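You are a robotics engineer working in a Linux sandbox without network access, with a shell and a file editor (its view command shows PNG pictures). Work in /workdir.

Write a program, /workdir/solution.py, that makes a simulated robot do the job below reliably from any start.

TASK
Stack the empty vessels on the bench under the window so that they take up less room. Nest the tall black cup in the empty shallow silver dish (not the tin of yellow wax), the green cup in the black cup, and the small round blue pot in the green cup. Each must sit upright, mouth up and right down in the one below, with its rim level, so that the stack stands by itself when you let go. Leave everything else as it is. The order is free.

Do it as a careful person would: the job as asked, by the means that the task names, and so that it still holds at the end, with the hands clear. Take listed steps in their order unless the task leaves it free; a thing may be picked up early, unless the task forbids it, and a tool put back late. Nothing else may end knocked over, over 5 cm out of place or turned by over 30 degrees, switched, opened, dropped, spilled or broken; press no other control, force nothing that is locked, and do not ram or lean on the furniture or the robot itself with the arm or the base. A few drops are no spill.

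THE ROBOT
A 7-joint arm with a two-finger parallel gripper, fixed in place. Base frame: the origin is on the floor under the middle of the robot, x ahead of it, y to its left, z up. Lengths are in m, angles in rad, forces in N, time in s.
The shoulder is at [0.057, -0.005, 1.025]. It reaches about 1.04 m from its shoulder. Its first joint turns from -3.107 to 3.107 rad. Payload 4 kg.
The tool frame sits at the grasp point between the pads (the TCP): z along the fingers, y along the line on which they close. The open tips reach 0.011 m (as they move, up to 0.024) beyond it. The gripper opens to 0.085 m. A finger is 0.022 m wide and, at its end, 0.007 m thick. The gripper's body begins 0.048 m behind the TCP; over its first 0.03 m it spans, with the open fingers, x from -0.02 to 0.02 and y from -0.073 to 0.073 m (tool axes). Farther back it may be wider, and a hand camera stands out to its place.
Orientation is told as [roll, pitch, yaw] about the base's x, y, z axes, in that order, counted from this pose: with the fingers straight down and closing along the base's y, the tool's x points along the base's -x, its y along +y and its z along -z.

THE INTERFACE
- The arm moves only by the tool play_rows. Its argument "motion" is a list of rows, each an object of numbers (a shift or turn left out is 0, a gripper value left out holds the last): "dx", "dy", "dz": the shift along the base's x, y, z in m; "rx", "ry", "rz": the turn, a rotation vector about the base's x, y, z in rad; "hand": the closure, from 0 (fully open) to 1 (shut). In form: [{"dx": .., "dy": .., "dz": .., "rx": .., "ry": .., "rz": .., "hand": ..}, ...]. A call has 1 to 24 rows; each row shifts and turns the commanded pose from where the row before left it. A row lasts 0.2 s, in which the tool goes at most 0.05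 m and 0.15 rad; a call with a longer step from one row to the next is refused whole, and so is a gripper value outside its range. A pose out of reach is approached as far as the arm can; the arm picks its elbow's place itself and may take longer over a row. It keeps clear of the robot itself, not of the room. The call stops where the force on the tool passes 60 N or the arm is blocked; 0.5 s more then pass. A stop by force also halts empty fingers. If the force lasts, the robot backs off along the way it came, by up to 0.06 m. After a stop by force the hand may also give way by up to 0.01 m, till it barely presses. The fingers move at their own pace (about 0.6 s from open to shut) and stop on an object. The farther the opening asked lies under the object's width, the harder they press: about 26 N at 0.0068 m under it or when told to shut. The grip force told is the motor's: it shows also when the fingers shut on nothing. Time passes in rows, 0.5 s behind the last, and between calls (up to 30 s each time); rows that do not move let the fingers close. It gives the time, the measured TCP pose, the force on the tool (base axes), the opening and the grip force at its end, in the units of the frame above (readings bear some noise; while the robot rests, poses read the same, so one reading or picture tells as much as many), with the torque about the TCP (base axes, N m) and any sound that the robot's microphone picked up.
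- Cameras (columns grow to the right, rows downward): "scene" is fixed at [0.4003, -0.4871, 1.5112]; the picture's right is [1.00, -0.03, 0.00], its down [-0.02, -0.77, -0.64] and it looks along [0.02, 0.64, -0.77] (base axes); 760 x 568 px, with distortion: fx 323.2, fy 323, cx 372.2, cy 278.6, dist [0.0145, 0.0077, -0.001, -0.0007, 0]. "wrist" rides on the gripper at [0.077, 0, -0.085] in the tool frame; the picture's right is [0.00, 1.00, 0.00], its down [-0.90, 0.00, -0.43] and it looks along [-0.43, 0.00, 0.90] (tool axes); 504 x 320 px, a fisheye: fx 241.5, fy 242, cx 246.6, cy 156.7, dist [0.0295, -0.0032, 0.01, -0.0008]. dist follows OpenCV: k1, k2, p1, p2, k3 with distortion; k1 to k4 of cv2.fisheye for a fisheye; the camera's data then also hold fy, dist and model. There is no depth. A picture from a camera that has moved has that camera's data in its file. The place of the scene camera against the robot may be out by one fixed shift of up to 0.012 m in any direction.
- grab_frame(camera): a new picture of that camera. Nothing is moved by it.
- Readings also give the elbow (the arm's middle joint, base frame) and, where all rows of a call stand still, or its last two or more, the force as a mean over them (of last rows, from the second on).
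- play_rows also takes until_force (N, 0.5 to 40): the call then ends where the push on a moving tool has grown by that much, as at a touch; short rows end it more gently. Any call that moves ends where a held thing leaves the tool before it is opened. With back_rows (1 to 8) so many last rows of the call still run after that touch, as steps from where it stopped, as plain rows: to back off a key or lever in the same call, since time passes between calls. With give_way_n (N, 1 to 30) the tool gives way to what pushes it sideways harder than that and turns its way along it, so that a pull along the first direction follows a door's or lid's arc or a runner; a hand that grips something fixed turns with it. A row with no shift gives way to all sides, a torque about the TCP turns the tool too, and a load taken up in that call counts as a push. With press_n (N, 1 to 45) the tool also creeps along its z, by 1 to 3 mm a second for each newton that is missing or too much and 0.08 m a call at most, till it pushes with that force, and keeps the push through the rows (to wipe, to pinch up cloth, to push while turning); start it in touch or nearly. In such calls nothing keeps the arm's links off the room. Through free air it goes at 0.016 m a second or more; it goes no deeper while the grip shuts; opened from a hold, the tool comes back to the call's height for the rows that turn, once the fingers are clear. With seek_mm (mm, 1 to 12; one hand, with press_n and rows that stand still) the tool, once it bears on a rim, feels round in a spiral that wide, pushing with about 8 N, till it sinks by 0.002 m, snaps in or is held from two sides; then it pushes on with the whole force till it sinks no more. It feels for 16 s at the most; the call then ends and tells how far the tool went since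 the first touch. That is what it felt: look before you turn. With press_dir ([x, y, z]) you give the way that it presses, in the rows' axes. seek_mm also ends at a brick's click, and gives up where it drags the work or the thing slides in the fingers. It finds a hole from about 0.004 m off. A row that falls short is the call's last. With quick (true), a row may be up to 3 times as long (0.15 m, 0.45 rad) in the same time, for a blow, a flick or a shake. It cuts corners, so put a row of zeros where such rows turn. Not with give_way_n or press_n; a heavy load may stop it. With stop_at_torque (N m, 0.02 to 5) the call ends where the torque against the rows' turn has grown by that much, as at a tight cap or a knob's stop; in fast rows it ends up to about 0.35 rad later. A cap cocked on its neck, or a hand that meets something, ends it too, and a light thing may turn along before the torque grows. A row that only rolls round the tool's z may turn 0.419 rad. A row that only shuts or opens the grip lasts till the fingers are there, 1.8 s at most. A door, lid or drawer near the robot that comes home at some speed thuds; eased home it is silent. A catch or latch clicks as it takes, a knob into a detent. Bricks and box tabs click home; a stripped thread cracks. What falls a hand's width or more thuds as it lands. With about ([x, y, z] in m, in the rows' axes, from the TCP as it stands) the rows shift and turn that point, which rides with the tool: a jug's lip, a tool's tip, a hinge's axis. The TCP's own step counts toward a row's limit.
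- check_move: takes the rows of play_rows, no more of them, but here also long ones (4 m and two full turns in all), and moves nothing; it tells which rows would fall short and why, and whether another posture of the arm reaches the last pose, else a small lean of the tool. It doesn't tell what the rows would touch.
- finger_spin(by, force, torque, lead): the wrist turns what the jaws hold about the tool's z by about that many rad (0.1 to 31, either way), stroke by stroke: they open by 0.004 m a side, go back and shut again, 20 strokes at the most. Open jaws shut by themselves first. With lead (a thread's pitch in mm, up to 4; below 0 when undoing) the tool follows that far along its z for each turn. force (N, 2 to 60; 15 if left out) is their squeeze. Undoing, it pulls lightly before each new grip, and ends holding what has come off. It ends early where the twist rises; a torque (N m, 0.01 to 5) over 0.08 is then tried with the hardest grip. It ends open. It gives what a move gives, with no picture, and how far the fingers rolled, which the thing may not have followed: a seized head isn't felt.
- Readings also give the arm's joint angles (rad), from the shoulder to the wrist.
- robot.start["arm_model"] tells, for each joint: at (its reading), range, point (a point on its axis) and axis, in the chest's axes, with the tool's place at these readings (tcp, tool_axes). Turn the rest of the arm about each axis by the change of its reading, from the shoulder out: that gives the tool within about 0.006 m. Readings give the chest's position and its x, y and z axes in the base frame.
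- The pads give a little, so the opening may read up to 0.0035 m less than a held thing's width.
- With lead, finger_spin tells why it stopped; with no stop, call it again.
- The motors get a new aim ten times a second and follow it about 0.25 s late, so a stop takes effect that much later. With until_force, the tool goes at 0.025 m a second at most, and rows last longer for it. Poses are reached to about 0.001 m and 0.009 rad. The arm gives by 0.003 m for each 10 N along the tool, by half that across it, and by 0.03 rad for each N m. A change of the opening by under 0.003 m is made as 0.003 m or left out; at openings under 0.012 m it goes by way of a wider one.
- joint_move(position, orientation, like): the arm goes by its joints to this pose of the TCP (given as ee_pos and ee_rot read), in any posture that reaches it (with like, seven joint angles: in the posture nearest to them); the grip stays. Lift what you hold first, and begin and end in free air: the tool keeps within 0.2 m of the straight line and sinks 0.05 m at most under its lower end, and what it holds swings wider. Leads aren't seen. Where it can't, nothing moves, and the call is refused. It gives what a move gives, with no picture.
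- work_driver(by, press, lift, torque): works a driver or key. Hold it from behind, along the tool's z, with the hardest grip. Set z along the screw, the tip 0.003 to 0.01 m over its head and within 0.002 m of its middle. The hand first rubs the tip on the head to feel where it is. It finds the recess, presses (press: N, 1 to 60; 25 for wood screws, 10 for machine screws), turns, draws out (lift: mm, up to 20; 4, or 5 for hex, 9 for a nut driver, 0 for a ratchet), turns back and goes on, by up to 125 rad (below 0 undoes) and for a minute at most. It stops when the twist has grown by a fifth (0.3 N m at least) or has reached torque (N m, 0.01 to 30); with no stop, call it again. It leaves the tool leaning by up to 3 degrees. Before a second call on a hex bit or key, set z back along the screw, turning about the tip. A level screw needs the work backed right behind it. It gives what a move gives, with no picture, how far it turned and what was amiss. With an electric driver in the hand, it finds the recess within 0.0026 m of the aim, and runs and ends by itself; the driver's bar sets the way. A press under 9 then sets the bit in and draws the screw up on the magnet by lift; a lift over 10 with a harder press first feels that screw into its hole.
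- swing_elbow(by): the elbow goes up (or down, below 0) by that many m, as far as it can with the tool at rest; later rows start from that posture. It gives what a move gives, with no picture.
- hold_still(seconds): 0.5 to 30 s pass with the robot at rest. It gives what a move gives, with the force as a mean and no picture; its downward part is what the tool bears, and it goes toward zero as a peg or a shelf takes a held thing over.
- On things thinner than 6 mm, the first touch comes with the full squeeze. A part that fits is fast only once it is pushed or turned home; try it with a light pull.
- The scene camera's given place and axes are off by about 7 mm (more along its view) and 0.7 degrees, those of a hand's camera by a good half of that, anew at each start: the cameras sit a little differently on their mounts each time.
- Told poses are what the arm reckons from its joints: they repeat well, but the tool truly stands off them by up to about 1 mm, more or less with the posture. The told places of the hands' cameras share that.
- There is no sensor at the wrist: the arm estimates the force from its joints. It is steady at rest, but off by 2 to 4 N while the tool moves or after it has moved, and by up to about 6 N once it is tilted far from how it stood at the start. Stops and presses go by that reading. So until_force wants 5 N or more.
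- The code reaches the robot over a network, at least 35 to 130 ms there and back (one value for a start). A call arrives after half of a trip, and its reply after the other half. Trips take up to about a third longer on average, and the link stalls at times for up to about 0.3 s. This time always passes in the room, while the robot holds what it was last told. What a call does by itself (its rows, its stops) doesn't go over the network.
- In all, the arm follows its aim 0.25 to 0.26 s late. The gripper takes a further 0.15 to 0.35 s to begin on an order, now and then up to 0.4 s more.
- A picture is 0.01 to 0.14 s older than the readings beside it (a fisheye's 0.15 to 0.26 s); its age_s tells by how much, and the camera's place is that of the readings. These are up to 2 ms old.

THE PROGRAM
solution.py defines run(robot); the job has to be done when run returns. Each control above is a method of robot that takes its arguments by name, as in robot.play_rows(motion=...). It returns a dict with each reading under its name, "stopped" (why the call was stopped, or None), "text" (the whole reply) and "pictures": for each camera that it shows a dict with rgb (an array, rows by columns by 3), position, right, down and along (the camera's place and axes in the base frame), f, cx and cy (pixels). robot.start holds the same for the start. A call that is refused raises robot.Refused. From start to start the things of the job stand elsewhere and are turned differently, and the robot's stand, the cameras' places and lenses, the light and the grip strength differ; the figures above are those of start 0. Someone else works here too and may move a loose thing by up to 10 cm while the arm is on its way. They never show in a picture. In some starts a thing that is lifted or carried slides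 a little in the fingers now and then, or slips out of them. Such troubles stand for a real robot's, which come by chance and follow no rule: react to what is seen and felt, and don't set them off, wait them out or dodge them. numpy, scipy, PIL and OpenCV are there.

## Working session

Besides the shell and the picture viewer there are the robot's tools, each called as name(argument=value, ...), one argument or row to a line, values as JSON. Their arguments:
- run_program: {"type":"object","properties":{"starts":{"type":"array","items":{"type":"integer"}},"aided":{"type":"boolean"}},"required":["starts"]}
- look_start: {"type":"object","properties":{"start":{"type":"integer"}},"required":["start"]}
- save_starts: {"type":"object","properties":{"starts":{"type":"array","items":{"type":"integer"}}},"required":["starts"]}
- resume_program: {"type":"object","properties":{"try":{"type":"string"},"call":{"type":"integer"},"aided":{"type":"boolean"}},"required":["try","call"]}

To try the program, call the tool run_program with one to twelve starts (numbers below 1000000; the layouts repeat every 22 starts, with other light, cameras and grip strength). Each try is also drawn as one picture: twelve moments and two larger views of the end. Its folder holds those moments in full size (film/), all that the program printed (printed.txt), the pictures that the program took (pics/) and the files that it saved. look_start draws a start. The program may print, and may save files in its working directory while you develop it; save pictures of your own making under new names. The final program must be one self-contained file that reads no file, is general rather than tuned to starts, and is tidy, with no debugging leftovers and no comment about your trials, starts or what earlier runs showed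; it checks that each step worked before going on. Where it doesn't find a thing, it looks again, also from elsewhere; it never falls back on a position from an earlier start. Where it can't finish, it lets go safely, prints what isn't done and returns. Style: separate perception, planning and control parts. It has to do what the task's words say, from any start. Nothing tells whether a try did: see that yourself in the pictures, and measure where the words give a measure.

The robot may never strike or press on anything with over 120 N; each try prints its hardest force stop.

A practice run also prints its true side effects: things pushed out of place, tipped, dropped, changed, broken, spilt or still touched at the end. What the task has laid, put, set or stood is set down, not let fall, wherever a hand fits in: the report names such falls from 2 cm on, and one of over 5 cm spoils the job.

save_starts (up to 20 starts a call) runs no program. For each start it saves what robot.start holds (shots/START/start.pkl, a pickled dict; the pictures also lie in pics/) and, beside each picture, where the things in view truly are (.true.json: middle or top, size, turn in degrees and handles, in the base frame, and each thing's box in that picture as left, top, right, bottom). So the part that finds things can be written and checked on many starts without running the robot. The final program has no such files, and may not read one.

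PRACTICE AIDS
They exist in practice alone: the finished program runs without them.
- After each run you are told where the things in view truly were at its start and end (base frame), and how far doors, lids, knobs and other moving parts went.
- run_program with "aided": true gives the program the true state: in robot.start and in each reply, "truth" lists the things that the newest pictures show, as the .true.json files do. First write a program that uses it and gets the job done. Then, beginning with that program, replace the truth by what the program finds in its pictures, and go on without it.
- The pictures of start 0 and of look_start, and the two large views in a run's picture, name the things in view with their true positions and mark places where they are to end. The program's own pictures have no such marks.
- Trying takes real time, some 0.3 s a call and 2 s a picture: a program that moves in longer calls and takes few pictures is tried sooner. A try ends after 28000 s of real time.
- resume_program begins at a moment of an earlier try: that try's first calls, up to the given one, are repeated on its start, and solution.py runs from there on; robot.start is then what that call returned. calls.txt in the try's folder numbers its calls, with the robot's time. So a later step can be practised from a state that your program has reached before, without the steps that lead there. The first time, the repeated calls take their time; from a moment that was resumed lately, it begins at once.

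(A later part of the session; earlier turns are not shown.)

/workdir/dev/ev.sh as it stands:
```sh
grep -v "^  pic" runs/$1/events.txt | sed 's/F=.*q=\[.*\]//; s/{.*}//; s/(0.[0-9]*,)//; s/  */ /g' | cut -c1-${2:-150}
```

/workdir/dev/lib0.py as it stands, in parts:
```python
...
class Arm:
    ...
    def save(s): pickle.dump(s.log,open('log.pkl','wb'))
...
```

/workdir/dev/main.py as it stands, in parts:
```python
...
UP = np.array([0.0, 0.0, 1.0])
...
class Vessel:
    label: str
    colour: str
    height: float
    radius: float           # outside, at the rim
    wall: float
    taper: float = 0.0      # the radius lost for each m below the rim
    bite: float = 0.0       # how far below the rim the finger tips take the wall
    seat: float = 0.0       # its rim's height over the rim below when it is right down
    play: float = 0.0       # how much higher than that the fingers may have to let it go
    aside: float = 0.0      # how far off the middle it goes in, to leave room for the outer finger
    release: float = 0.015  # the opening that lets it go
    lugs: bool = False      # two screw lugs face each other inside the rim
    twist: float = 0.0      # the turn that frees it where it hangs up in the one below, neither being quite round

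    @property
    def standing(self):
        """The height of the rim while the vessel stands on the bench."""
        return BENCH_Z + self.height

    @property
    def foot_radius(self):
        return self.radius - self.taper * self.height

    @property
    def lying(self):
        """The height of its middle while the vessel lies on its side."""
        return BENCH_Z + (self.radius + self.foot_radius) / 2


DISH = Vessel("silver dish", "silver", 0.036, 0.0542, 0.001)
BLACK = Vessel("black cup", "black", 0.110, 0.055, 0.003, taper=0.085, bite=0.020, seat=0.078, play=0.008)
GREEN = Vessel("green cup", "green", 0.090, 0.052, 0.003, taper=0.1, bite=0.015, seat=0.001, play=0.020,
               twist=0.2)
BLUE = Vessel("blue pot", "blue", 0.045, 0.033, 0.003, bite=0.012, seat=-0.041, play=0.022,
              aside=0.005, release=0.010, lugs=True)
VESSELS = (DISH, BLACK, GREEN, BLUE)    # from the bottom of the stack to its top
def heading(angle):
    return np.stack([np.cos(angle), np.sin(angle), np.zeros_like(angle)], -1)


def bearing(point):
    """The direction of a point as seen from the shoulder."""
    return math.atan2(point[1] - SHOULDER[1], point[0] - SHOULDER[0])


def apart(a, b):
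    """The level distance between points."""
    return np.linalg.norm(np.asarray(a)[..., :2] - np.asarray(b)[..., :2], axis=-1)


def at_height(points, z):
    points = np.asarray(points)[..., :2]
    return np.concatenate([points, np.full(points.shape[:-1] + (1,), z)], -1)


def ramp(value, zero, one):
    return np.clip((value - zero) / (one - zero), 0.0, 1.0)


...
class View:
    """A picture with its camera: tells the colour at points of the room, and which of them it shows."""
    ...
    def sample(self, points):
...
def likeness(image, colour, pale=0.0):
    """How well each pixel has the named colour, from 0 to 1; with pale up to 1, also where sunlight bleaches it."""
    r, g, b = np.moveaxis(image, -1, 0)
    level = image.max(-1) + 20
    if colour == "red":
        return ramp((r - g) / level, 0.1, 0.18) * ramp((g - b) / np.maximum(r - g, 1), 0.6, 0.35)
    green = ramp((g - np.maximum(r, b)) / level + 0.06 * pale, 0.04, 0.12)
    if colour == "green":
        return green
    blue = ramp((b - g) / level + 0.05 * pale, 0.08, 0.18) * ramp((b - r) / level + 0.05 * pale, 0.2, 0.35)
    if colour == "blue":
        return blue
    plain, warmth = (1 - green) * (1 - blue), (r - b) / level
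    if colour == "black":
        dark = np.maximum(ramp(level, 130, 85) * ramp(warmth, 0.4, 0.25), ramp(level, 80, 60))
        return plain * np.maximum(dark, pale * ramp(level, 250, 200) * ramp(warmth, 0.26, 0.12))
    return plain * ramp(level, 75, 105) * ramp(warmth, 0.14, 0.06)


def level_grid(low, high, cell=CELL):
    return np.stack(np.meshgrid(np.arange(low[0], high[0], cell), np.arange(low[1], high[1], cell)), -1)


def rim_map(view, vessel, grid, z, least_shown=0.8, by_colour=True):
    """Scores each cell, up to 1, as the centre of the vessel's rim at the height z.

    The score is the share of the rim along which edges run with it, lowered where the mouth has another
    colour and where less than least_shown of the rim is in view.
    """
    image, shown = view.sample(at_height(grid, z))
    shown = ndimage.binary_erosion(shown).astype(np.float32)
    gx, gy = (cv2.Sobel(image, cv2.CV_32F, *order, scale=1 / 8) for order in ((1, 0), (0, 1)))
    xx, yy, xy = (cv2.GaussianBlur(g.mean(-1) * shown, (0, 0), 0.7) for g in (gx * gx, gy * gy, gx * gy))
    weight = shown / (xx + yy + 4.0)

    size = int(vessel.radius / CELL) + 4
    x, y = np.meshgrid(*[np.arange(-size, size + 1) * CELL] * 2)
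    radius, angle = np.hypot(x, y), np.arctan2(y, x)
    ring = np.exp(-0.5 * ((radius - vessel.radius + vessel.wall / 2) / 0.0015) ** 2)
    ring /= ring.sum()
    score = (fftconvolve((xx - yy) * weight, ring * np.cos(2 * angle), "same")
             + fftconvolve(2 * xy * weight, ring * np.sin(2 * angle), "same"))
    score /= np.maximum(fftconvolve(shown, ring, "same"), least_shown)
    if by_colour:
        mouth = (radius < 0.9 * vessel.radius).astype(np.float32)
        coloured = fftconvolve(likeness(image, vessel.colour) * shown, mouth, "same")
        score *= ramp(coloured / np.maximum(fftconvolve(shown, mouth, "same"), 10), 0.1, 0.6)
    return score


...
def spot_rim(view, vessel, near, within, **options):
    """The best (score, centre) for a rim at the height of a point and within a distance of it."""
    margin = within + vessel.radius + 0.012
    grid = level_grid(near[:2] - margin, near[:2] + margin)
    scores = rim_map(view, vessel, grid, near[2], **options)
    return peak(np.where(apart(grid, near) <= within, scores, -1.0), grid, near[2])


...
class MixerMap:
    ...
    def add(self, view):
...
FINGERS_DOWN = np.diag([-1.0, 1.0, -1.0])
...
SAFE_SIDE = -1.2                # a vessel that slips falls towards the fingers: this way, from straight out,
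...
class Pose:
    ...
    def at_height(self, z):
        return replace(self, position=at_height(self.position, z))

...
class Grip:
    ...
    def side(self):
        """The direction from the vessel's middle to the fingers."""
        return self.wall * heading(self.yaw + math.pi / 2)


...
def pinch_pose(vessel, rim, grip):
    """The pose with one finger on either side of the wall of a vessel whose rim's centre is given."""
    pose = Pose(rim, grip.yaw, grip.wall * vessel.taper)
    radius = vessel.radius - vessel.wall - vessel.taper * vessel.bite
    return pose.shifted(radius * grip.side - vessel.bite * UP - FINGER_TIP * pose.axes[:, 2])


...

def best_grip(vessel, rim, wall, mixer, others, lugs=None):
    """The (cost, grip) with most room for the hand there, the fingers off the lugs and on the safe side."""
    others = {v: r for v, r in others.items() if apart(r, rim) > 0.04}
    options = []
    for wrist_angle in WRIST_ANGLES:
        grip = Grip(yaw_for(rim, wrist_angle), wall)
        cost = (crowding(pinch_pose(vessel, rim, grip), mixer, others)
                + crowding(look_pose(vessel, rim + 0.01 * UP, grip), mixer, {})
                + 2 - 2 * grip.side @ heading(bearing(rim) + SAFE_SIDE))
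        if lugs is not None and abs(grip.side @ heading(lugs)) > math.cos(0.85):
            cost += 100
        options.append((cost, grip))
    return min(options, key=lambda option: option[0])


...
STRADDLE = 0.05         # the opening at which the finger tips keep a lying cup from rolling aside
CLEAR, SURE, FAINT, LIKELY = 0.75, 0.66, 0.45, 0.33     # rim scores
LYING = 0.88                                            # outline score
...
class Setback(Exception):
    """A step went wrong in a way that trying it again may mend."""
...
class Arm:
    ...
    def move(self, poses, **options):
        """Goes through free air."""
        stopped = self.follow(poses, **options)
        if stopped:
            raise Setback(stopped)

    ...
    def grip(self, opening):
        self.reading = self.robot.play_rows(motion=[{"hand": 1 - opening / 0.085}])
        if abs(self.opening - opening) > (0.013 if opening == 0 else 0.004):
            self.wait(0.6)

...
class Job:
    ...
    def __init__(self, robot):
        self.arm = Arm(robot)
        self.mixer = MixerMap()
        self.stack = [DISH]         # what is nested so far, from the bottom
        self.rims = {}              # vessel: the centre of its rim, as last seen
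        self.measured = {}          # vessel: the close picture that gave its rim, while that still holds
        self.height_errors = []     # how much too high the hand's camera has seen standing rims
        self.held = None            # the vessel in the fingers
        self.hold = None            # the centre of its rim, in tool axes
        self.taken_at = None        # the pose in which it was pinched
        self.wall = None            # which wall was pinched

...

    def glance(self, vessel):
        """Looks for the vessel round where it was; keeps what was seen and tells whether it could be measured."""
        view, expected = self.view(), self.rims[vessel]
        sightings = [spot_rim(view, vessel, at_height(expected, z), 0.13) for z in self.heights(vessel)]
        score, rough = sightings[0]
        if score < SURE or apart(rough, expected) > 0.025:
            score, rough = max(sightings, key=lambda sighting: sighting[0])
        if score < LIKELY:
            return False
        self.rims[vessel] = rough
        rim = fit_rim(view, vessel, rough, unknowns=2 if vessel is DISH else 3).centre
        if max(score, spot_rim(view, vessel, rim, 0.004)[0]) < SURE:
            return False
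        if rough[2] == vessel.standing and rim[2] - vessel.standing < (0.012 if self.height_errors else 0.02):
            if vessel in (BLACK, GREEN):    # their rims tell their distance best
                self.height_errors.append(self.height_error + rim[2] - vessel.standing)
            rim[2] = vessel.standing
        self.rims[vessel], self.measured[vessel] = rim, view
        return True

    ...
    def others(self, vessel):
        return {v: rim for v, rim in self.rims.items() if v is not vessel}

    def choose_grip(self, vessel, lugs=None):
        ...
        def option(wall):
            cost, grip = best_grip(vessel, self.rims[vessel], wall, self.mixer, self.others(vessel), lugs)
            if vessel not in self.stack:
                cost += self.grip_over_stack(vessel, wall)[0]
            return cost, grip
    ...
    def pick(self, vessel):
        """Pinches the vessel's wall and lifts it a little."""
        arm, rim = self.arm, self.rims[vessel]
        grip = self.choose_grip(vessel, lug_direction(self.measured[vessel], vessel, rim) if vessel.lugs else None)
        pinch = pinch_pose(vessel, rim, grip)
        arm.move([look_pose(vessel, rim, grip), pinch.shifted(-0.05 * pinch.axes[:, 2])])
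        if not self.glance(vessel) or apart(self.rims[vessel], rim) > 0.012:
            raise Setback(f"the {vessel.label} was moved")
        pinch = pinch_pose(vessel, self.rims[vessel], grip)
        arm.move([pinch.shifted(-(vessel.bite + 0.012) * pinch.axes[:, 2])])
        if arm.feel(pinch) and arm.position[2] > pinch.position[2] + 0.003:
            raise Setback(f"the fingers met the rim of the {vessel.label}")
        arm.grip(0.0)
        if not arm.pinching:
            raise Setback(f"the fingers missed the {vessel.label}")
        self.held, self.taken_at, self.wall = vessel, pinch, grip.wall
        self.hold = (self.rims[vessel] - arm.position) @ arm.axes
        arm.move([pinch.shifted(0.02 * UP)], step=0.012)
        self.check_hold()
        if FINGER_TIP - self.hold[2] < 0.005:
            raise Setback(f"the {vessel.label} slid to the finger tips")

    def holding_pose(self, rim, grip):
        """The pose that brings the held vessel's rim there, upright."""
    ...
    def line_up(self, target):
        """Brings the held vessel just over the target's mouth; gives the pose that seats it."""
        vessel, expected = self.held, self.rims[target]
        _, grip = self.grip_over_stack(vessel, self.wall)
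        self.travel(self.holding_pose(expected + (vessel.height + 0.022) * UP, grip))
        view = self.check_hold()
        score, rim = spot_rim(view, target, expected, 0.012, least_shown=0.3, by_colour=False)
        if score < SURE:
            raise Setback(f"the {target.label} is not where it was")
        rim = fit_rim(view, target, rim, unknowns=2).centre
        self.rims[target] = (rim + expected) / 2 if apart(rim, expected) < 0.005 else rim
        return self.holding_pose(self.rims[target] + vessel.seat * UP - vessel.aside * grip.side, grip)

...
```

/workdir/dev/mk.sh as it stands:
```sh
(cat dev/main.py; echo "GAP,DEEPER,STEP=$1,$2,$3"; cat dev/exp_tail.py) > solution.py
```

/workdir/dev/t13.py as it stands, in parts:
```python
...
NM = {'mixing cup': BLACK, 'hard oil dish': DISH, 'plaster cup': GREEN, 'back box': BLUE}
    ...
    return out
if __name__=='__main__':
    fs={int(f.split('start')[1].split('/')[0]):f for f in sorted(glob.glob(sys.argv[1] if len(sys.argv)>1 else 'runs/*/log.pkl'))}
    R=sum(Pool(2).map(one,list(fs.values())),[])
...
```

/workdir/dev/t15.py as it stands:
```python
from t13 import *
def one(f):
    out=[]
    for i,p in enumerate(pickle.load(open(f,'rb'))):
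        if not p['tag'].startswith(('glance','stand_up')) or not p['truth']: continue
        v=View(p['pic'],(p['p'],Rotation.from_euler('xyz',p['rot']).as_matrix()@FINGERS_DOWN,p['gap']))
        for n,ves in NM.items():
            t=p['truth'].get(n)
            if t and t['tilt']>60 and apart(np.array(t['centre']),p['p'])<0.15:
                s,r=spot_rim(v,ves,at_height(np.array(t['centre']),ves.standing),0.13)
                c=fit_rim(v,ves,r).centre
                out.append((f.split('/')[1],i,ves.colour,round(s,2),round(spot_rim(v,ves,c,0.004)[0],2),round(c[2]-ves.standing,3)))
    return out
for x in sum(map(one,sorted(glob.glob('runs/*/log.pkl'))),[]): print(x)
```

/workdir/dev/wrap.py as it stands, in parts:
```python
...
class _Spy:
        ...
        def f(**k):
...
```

```bash
cd /workdir && sh dev/ev.sh 027_start73 140 | sed -n 8,40p | cut -c1-130; python - <<'EOF'
import pickle, numpy as np
from PIL import Image
L = pickle.load(open('runs/027_start73/log.pkl','rb'))
g=[i for i,p in enumerate(L) if p['tag'].startswith('glance')][:4]
print(g)
ims=[np.asarray(L[i]['pic']['rgb'],np.uint8) for i in g]
Image.fromarray(np.vstack([np.hstack(ims[:2]),np.hstack(ims[2:])])).save('pics/b.png')
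EOF
```

```text
 play_rows t=18.5 p=[0.3435, 0.1137, 1.2192] r=[0.003, 0.007, 1.961] gap=0.0295 gf=0.0 
 play_rows t=19.8 p=[0.2923, 0.1964, 1.2203] r=[0.001, 0.0, 2.279] gap=0.0295 gf=0.1 
 play_rows t=21.1 p=[0.2187, 0.2595, 1.2203] r=[0.002, -0.007, 2.599] gap=0.0295 gf=0.1 
 -> green[ 0.34 -0.262 0.99 ] blue[ 0.386 -0.42 0.945] silver[0.372 0.016 0.936] black[0.38 0.398 1.01 ]
inspect ['silver'] truth silver[0.371 0.023 0.936]/0 black[0.375 0.405 1.01 ]/0 green[ 0.343 -0.259 0.99 ]/0 blue[ 0.39 -0.418 0.9
 play_rows t=31.8 p=[0.3933, -0.032, 1.08] r=[-0.004, 0.003, 0.405] gap=0.0295 gf=0.0 
 spot_rim silver [0.3638 0.0218 0.936 ] 0.89 err=[-7.2 -1.2 0. ] tilt=0
 fit_rim silver [0.3626 0.0226 0.936 ] 0.00 () err=[-8.4 -0.4 0. ] tilt=0
 spot_rim silver [0.3644 0.0224 0.936 ] 0.89 err=[-6.6 -0.6 0. ] tilt=0
inspect ['black'] truth silver[0.371 0.023 0.936]/0 black[0.375 0.405 1.01 ]/0 green[ 0.343 -0.259 0.99 ]/0 blue[ 0.39 -0.418 0.94
 play_rows t=37.4 p=[0.4138, 0.4372, 1.1208] r=[0.091, -0.003, 2.436] gap=0.0295 gf=0.0 
 spot_rim black [0.379 0.399 1.01 ] 0.45 err=[ 4. -6. 0.] tilt=0
 fit_rim black [0.378 0.3989 1.0068] 0.00 () err=[ 3. -6.1 -3.2] tilt=0
 spot_rim black [0.377 0.3979 1.0068] 0.45 err=[ 2. -7.1 -3.2] tilt=0
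 play_rows t=38.8 p=[0.3311, 0.4364, 1.1597] r=[-0.002, 0.004, 2.466] gap=0.0295 gf=0.1 
 spot_rim black [0.38 0.4 1.01] 0.69 err=[ 5. -5. 0.] tilt=0
 fit_rim black [0.3792 0.3984 1.006 ] 0.00 () err=[ 4.2 -6.6 -4. ] tilt=0
 spot_rim black [0.3802 0.3994 1.006 ] 0.71 err=[ 5.2 -5.6 -4. ] tilt=0
pick ['black'] truth silver[0.371 0.023 0.936]/0 black[0.375 0.405 1.01 ]/0 green[ 0.343 -0.259 0.99 ]/0 blue[ 0.39 -0.418 0.946]/
 play_rows t=41.3 p=[0.4208, 0.4382, 1.063] r=[0.082, -0.002, 2.346] gap=0.0295 gf=0.0 
 spot_rim black [0.3722 0.3974 1.01 ] 0.56 err=[-2.8 -7.6 0. ] tilt=0
 fit_rim black [0.377 0.3989 1.014 ] 0.00 () err=[ 2. -6.1 4. ] tilt=0
 spot_rim black [0.376 0.3979 1.014 ] 0.57 err=[ 1. -7.1 4. ] tilt=0
recover [] truth silver[0.371 0.023 0.936]/0 black[0.375 0.405 1.01 ]/0 green[ 0.343 -0.259 0.99 ]/0 blue[ 0.39 -0.418 0.946]/0
 play_rows t=42.3 p=[0.4207, 0.4382, 1.0631] r=[0.082, -0.002, 2.346] gap=0.0295 gf=0.1 
 play_rows t=43.1 p=[0.4203, 0.4384, 1.0796] r=[0.08, -0.002, 2.346] gap=0.0295 gf=0.0 
inspect ['black'] truth silver[0.371 0.023 0.936]/0 black[0.375 0.405 1.01 ]/0 green[ 0.343 -0.259 0.99 ]/0 blue[ 0.39 -0.418 0.94
 play_rows t=44.1 p=[0.4095, 0.4344, 1.1199] r=[0.089, 0.0, 2.346] gap=0.0295 gf=0.0 
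 spot_rim black [0.3772 0.3984 1.01 ] 0.44 err=[ 2.2 -6.6 0. ] tilt=0
 fit_rim black [0.3776 0.3987 1.0112] 0.00 () err=[ 2.6 -6.3 1.2] tilt=0
 spot_rim black [0.3766 0.3997 1.0112] 0.43 err=[ 1.6 -5.3 1.2] tilt=0
 play_rows t=45.5 p=[0.3305, 0.4353, 1.1603] r=[0.0, 0.004, 2.47] gap=0.0295 gf=0.1 
 spot_rim black [0.3802 0.3994 1.01 ] 0.77 err=[ 5.2 -5.6 0. ] tilt=0
[8, 9, 10, 11]
```

View /workdir/pics/b.png

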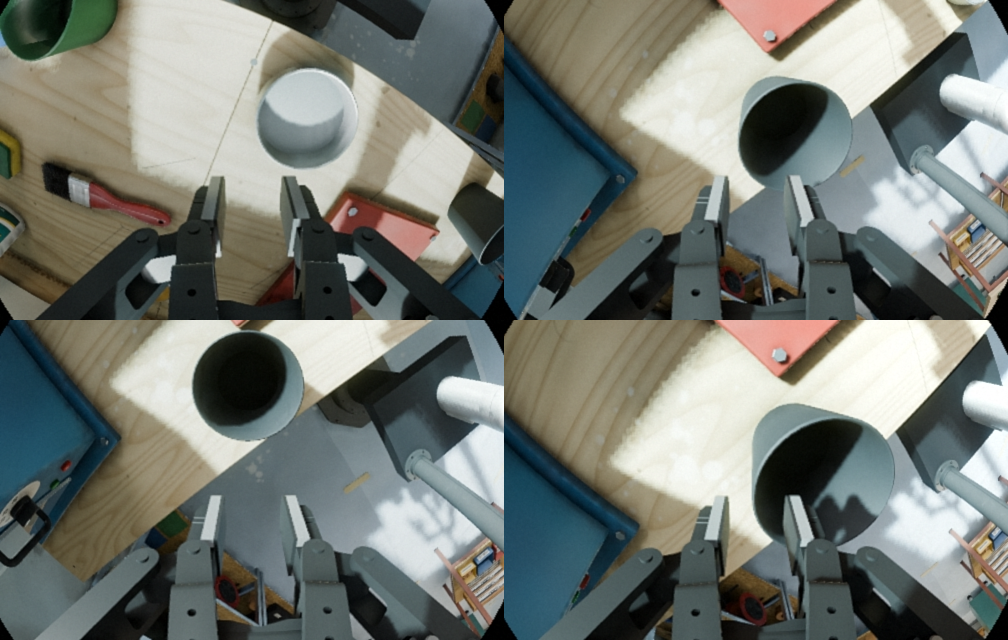

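```bash
cd /workdir && python - <<'EOF'
s = open('dev/main.py').read()
def sub(a, b):
    global s
    assert s.count(a) == 1, a
    s = s.replace(a, b)
sub('coloured = fftconvolve(likeness(image, vessel.colour) * shown, mouth, "same")', 'coloured = fftconvolve(likeness(image, vessel.colour, 0.5) * shown, mouth, "same")')
open('dev/main.py', 'w').write(s)
EOF
python dev/t12.py | cut -c1-190; python dev/t13.py | sed 's/np.float64//g'
```

```text
silver False 39 [0.79 0.82 0.87 0.89] [(0.79, 0.79, '012_start54', 6), (0.79, 0.79, '012_start54', 13), (0.82, 0.82, '027_start68', 5)]
black False 150 [0.03 0.36 0.54 0.84] [(0.03, 0.03, '011_start2', 7), (0.26, 0.26, '016_start45', 8), (0.33, 0.94, '027_start73', 22)]
black True 38 [0.31 0.8  0.9  0.91] [(0.31, 0.9, '012_start51', 13), (0.77, 0.77, '027_start75', 13), (0.8, 0.8, '012_start54', 18)]
green False 84 [0.32 0.81 0.88 0.91] [(0.32, 0.32, '027_start70', 13), (0.74, 0.74, '027_start75', 18), (0.79, 0.79, '012_start49', 13)]
green True 57 [0.83 0.87 0.92 0.93] [(0.83, 0.83, '027_start72', 15), (0.84, 0.84, '027_start75', 21), (0.87, 0.87, '016_start47', 17)]
blue False 118 [0.08 0.84 0.87 0.88] [(0.08, 0.13, '012_start54', 25), (0.82, 0.82, '012_start51', 20), (0.83, 0.83, '027_start66', 27)]
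blue True 27 [0.71 0.78 0.84 0.85] [(0.71, 0.71, '027_start72', 20), (0.77, 0.77, '016_start47', 22), (0.81, 0.81, '027_start67', 21)]
silver 31 true [((0.82), '012_start55'), ((0.83), '027_start68'), ((0.83), '011_start6')] false [((0.75), '027_start74'), ((0.72), '011_start6'), ((0.71), '012_start55')]
black 31 true [((0.61), '027_start71'), ((0.66), '027_start73'), ((0.68), '016_start52')] false [((0.66), '027_start66'), ((0.66), '027_start68'), ((0.66), '012_start46')]
green 31 true [((0.82), '027_start68'), ((0.83), '012_start46'), ((0.84), '016_start2')] false [((0.84), '027_start71'), ((0.81), '027_start73'), ((0.8), '012_start51')]
blue 31 true [((0.78), '027_start66'), ((0.82), '027_start72'), ((0.84), '027_start69')] false [((0.63), '027_start74'), ((0.62), '016_start52'), ((0.62), '027_start68')]
```

```bash
cd /workdir && sed -i 's/likeness(image, vessel.colour, 0.5) \* shown/likeness(image, vessel.colour) * shown/' dev/main.py && cat > dev/t16.py <<'EOF'
from t13 import *
def one(f):
    out=[]; seen=set()
    for i,p in enumerate(pickle.load(open(f,'rb'))):
        if not p['tag'].startswith(('glance','sweep','survey')) or not p['truth'] or p['cam']!='wrist': continue
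        key=tuple(np.round(p['p'],2))
        if key in seen: continue
        seen.add(key)
        v=View(p['pic'],(p['p'],Rotation.from_euler('xyz',p['rot']).as_matrix()@FINGERS_DOWN,p['gap']))
        T={NM[n]:t for n,t in p['truth'].items() if n in NM}
        for ves,t in T.items():
            c=np.array(t['centre'])
            if t['tilt']>5 or any(VESSELS.index(w)>VESSELS.index(ves) and apart(np.array(u['centre']),c)<0.03 and w is not BLUE for w,u in T.items()): continue
            if apart(c,p['p'])>0.4: continue
            s,rim=spot_rim(v,ves,c+UP*ves.height/2,0.012,by_colour=False)
            if s<0.72: continue
            g=level_grid(rim[:2]-0.06,rim[:2]+0.06); im,sh=v.sample(at_height(g,rim[2]))
            out.append((ves.colour,im[sh&(apart(g,rim)<0.9*ves.radius)],f.split('/')[1],i,p['tag'].split()[0],any(w is BLUE and w is not ves and apart(np.array(u['centre']),c)<0.03 for w,u in T.items())))
    return out
if __name__=='__main__':
    R=sum(Pool(2).map(one,sorted(glob.glob('runs/*/log.pkl'))),[]); pickle.dump(R,open('/tmp/mouths.pkl','wb'))
EOF
python dev/t16.py; cat > dev/t17.py <<'EOF'
from t13 import *
R=pickle.load(open('/tmp/mouths.pkl','rb'))
def report(f):
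    for col in ('silver','black','green','blue'):
        print(col,end=': ')
        for c in ('silver','black','green','blue'):
            r=sorted((f(x[1],col).mean(),x[2],x[3]) for x in R if x[0]==c)
            v=[x[0] for x in r]
            print(f"[{c} {len(v)}]",np.round(np.percentile(v,[0,1,5] if c==col else [95,99,100]),2),r[0][1:] if c==col else '',end=' ')
        print()
if __name__=='__main__': report(likeness)
EOF
python dev/t17.py
```

```text
silver: [silver 194] [0.72 0.73 0.84] ('027_start69', 4) [black 242] [0.3  0.44 0.46]  [green 255] [0.2  0.43 0.54]  [blue 258] [0.14 0.25 0.3 ]  
black: [silver 194] [0.2  0.23 0.24]  [black 242] [0.32 0.38 0.63] ('027_start73', 12) [green 255] [0.11 0.16 0.18]  [blue 258] [0.06 0.52 0.55]  
green: [silver 194] [0.01 0.02 0.02]  [black 242] [0.21 0.31 0.42]  [green 255] [0.33 0.37 0.41] ('011_start5', 21) [blue 258] [0. 0. 0.]  
blue: [silver 194] [0. 0. 0.]  [black 242] [0.   0.   0.01]  [green 255] [0.41 0.44 0.46]  [blue 258] [0.42 0.47 0.75] ('027_start66', 7) 
```

```bash
cd /workdir && cat > dev/t18.py <<'EOF'
from t17 import *
for c,col,sign in (('black','green',-1),('black','black',1),('green','green',1),('blue','blue',1),('blue','black',-1),('green','silver',-1)):
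    r=sorted([x for x in R if x[0]==c and not x[5]],key=lambda x:sign*likeness(x[1],col).mean()); done=set()
    for x in r:
        if x[2] in done: continue
        done.add(x[2]); o=np.argsort(x[1].max(1)); n=len(o)
        print(c,'as',col,round(likeness(x[1],col).mean(),2),x[2:5],[x[1][o[int(a*n):int((a+.2)*n)]].mean(0).round().astype(int).tolist() for a in (0,.2,.4,.6,.8)])
        if len(done)==3: break
EOF
python dev/t18.py
```

```text
black as green 0.42 ('012_start51', 13, 'glance') [[9, 12, 7], [13, 16, 12], [18, 23, 18], [26, 31, 27], [52, 63, 60]]
black as green 0.34 ('027_start73', 43, 'glance') [[8, 10, 5], [11, 14, 8], [19, 22, 17], [40, 48, 43], [121, 146, 149]]
black as green 0.3 ('027_start71', 5, 'sweep') [[7, 9, 5], [10, 13, 8], [15, 18, 14], [26, 30, 27], [54, 63, 64]]
black as black 0.32 ('027_start73', 12, 'glance') [[11, 14, 8], [17, 21, 15], [38, 47, 43], [118, 146, 151], [152, 177, 181]]
black as black 0.54 ('012_start51', 13, 'glance') [[9, 12, 7], [13, 16, 12], [18, 23, 18], [26, 31, 27], [52, 63, 60]]
black as black 0.56 ('016_start52', 7, 'glance') [[2, 4, 2], [4, 7, 5], [15, 21, 19], [52, 70, 73], [106, 139, 149]]
green as green 0.46 ('011_start6', 5, 'glance') [[44, 68, 43], [99, 136, 106], [189, 227, 211], [212, 239, 232], [235, 251, 251]]
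green as green 0.47 ('012_start50', 5, 'glance') [[32, 56, 34], [74, 110, 79], [172, 211, 196], [199, 226, 221], [220, 239, 240]]
green as green 0.55 ('016_start50', 7, 'glance') [[33, 61, 37], [64, 103, 70], [134, 176, 151], [201, 231, 224], [226, 246, 247]]
blue as blue 0.42 ('027_start66', 7, 'sweep') [[16, 20, 23], [15, 21, 27], [17, 25, 32], [26, 37, 47], [48, 61, 73]]
blue as blue 0.7 ('019_start49', 13, 'glance') [[38, 65, 104], [32, 74, 126], [77, 121, 173], [175, 209, 246], [195, 221, 254]]
blue as blue 0.8 ('016_start48', 28, 'glance') [[9, 15, 24], [16, 25, 39], [18, 33, 52], [24, 42, 64], [36, 60, 86]]
blue as black 0.55 ('027_start66', 7, 'sweep') [[16, 20, 23], [15, 21, 27], [17, 25, 32], [26, 37, 47], [48, 61, 73]]
blue as black 0.18 ('016_start48', 28, 'glance') [[9, 15, 24], [16, 25, 39], [18, 33, 52], [24, 42, 64], [36, 60, 86]]
blue as black 0.1 ('016_start2', 31, 'glance') [[13, 23, 36], [16, 34, 54], [18, 44, 68], [41, 64, 87], [54, 85, 114]]
green as silver 0.54 ('011_start6', 5, 'glance') [[44, 68, 43], [99, 136, 106], [189, 227, 211], [212, 239, 232], [235, 251, 251]]
green as silver 0.53 ('012_start50', 5, 'glance') [[32, 56, 34], [74, 110, 79], [172, 211, 196], [199, 226, 221], [220, 239, 240]]
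green as silver 0.45 ('016_start50', 7, 'glance') [[33, 61, 37], [64, 103, 70], [134, 176, 151], [201, 231, 224], [226, 246, 247]]
```

```bash
cd /workdir && python - <<'EOF'
s = open('dev/main.py').read()
def sub(a, b):
    global s
    assert s.count(a) == 1, a
    s = s.replace(a, b)
sub('green = ramp((g - np.maximum(r, b)) / level + 0.06 * pale, 0.04, 0.12)', 'green = ramp((g - np.maximum(r, b) - 4) / level + 0.06 * pale, 0.02, 0.1)')
sub('10), 0.1, 0.6)', '10), 0.1, 0.45)')
open('dev/main.py', 'w').write(s)
EOF
python dev/t17.py; python dev/t12.py | cut -c1-190; python dev/t13.py | sed 's/np.float64//g'; python dev/t15.py | sort -k4 -t, | awk -F, '{print $4,$5}' | sort -k2 | tail -3
```

```text
silver: [silver 194] [0.72 0.73 0.84] ('027_start69', 4) [black 242] [0.3  0.44 0.46]  [green 255] [0.23 0.43 0.53]  [blue 258] [0.14 0.25 0.3 ]  
black: [silver 194] [0.2  0.23 0.24]  [black 242] [0.56 0.58 0.71] ('027_start73', 33) [green 255] [0.29 0.39 0.41]  [blue 258] [0.06 0.52 0.55]  
green: [silver 194] [0.   0.   0.01]  [black 242] [0.   0.01 0.02]  [green 255] [0.25 0.3  0.36] ('012_start44', 22) [blue 258] [0. 0. 0.]  
blue: [silver 194] [0. 0. 0.]  [black 242] [0.   0.   0.01]  [green 255] [0.41 0.44 0.46]  [blue 258] [0.42 0.47 0.75] ('027_start66', 7) 
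silver False 39 [0.79 0.82 0.87 0.89] [(0.79, 0.79, '012_start54', 6), (0.79, 0.79, '012_start54', 13), (0.82, 0.82, '027_start68', 5)]
black False 150 [0.03 0.75 0.89 0.93] [(0.03, 0.03, '011_start2', 7), (0.26, 0.26, '016_start45', 8), (0.66, 0.66, '012_start49', 8)]
black True 38 [0.77 0.85 0.9  0.91] [(0.77, 0.77, '027_start75', 13), (0.8, 0.8, '012_start54', 18), (0.85, 0.85, '012_start49', 11)]
green False 84 [0.32 0.81 0.88 0.91] [(0.32, 0.32, '027_start70', 13), (0.74, 0.74, '027_start75', 18), (0.79, 0.79, '012_start49', 13)]
green True 57 [0.83 0.87 0.92 0.93] [(0.83, 0.83, '027_start72', 15), (0.84, 0.84, '027_start75', 21), (0.87, 0.87, '016_start47', 17)]
blue False 118 [0.1  0.84 0.87 0.88] [(0.1, 0.13, '012_start54', 25), (0.82, 0.82, '012_start51', 20), (0.83, 0.83, '027_start66', 27)]
blue True 27 [0.71 0.78 0.84 0.85] [(0.71, 0.71, '027_start72', 20), (0.77, 0.77, '016_start47', 22), (0.81, 0.81, '027_start67', 21)]
silver 31 true [((0.82), '012_start55'), ((0.83), '027_start68'), ((0.83), '011_start6')] false [((0.87), '027_start66'), ((0.83), '012_start44'), ((0.77), '016_start52')]
black 31 true [((0.76), '027_start70'), ((0.83), '016_start48'), ((0.84), '011_start4')] false [((0.66), '027_start66'), ((0.66), '027_start68'), ((0.66), '012_start46')]
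green 31 true [((0.82), '027_start68'), ((0.83), '012_start46'), ((0.84), '016_start2')] false [((0.72), '027_start74'), ((0.7), '012_start44'), ((0.7), '027_start76')]
blue 31 true [((0.82), '027_start72'), ((0.84), '027_start69'), ((0.84), '016_start48')] false [((0.63), '027_start74'), ((0.62), '016_start52'), ((0.62), '027_start68')]
 0.49  0.56
 0.6  0.6
 0.53  0.62
```

```bash
cd /workdir && python - <<'EOF'
s = open('dev/main.py').read()
def sub(a, b):
    global s
    assert s.count(a) == 1, a
    s = s.replace(a, b)
sub('''    colour: str
''', '''    colour: str
    coloured: float         # the share of its mouth that shows this colour even in sunlight, or with the pot in it
''')
sub('"silver", 0.036', '"silver", 0.7, 0.036'); sub('"black", 0.110', '"black", 0.55, 0.110'); sub('"green", 0.090', '"green", 0.3, 0.090'); sub('"blue", 0.045', '"blue", 0.45, 0.045')
sub('''        score *= ramp(coloured / np.maximum(fftconvolve(shown, mouth, "same"), 10), 0.1, 0.45)''', '''        score *= ramp(coloured / np.maximum(fftconvolve(shown, mouth, "same"), 10) / vessel.coloured, 0.35, 1.0)''')

# a rim that was just measured needs only faint confirmation; a failed grip is not repeated
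sub('''    def glance(self, vessel):''', '''    def glance(self, vessel, least=SURE):''')
sub('''spot_rim(view, vessel, rim, 0.004)[0]) < SURE:''', '''spot_rim(view, vessel, rim, 0.004)[0]) < least:''')
sub('''if not self.glance(vessel) or apart(self.rims[vessel], rim) > 0.012:
            raise Setback(f"the {vessel.label} was moved")''', '''if not self.glance(vessel, FAINT) or apart(self.rims[vessel], rim) > 0.012:
            raise Setback(f"the {vessel.label} is not where it was")''')
sub('''        if score < SURE:
            raise Setback(f"the {target.label} is not where it was")''', '''        if score < FAINT:
            raise Setback(f"the {target.label} is not where it was")''')
sub("0.75, 0.66, 0.45, 0.33     # rim", "0.75, 0.66, 0.5, 0.33      # rim")
sub('''def best_grip(vessel, rim, wall, mixer, others, lugs=None):
    """The (cost, grip) with most room for the hand there, the fingers off the lugs and on the safe side."""''',
'''def best_grip(vessel, rim, wall, mixer, others, lugs=None, failed=()):
    """The (cost, grip) with most room for the hand, on the safe side, off the lugs and unlike those that failed."""''')
sub('''                + 2 - 2 * grip.side @ heading(bearing(rim) + SAFE_SIDE))
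''', '''                + 2 - 2 * grip.side @ heading(bearing(rim) + SAFE_SIDE)
                + 2 * sum(grip.side @ other.side > 0.92 for other in failed))
''')
sub('''            cost, grip = best_grip(vessel, self.rims[vessel], wall, self.mixer, self.others(vessel), lugs)
''', '''            cost, grip = best_grip(vessel, self.rims[vessel], wall, self.mixer, self.others(vessel), lugs, self.tried)
''')
sub('''        self.held = None            # the vessel in the fingers
''', '''        self.tried = []             # the grips tried since one last held
        self.held = None            # the vessel in the fingers
''')
sub('''        pinch = pinch_pose(vessel, rim, grip)
        arm.move([look_pose''', '''        self.tried.append(grip)
        pinch = pinch_pose(vessel, rim, grip)
        arm.move([look_pose''')
sub('''            raise Setback(f"the {vessel.label} slid to the finger tips")
''', '''            raise Setback(f"the {vessel.label} slid to the finger tips")
        self.tried.clear()
''')
open('dev/main.py', 'w').write(s)
EOF
python dev/t12.py | cut -c1-100; python dev/t13.py | sed 's/np.float64//g'; python dev/t14.py
```

```text
silver False 39 [0.79 0.82 0.87 0.89] [(0.79, 0.79, '012_start54', 6), (0.79, 0.79, '012_start54', 1
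black False 150 [0.03 0.75 0.89 0.93] [(0.03, 0.03, '011_start2', 7), (0.26, 0.26, '016_start45', 8)
black True 38 [0.77 0.85 0.9  0.91] [(0.77, 0.77, '027_start75', 13), (0.8, 0.8, '012_start54', 18),
green False 84 [0.32 0.81 0.88 0.91] [(0.32, 0.32, '027_start70', 13), (0.74, 0.74, '027_start75', 1
green True 57 [0.83 0.87 0.92 0.93] [(0.83, 0.83, '027_start72', 15), (0.84, 0.84, '027_start75', 21
blue False 118 [0.1  0.84 0.87 0.88] [(0.1, 0.13, '012_start54', 25), (0.82, 0.82, '012_start51', 20
blue True 27 [0.71 0.78 0.84 0.85] [(0.71, 0.71, '027_start72', 20), (0.77, 0.77, '016_start47', 22)
silver 31 true [((0.82), '012_start55'), ((0.83), '027_start68'), ((0.83), '011_start6')] false [((0.75), '027_start74'), ((0.71), '012_start55'), ((0.7), '016_start52')]
black 31 true [((0.76), '027_start70'), ((0.83), '016_start48'), ((0.84), '011_start4')] false [((0.66), '027_start66'), ((0.66), '027_start68'), ((0.66), '012_start46')]
green 31 true [((0.82), '027_start68'), ((0.83), '012_start46'), ((0.84), '016_start2')] false [((0.72), '027_start74'), ((0.7), '012_start44'), ((0.7), '027_start76')]
blue 31 true [((0.82), '027_start72'), ((0.84), '027_start69'), ((0.84), '016_start48')] false [((0.63), '027_start74'), ((0.62), '016_start52'), ((0.62), '027_start68')]
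```

View /workdir/pics/b.png

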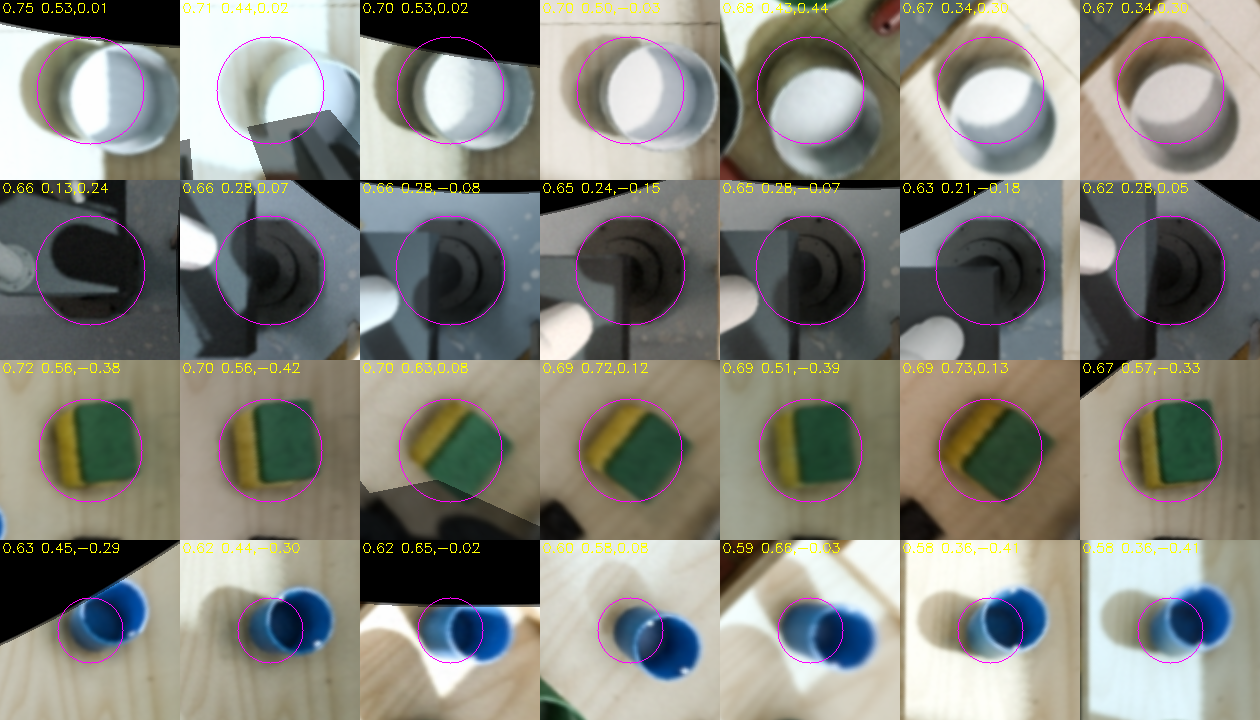

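```bash
cd /workdir && cat dev/main.py dev/wrap.py > solution.py && python -c "import ast;ast.parse(open('solution.py').read())"
```

```text
(no output)
```

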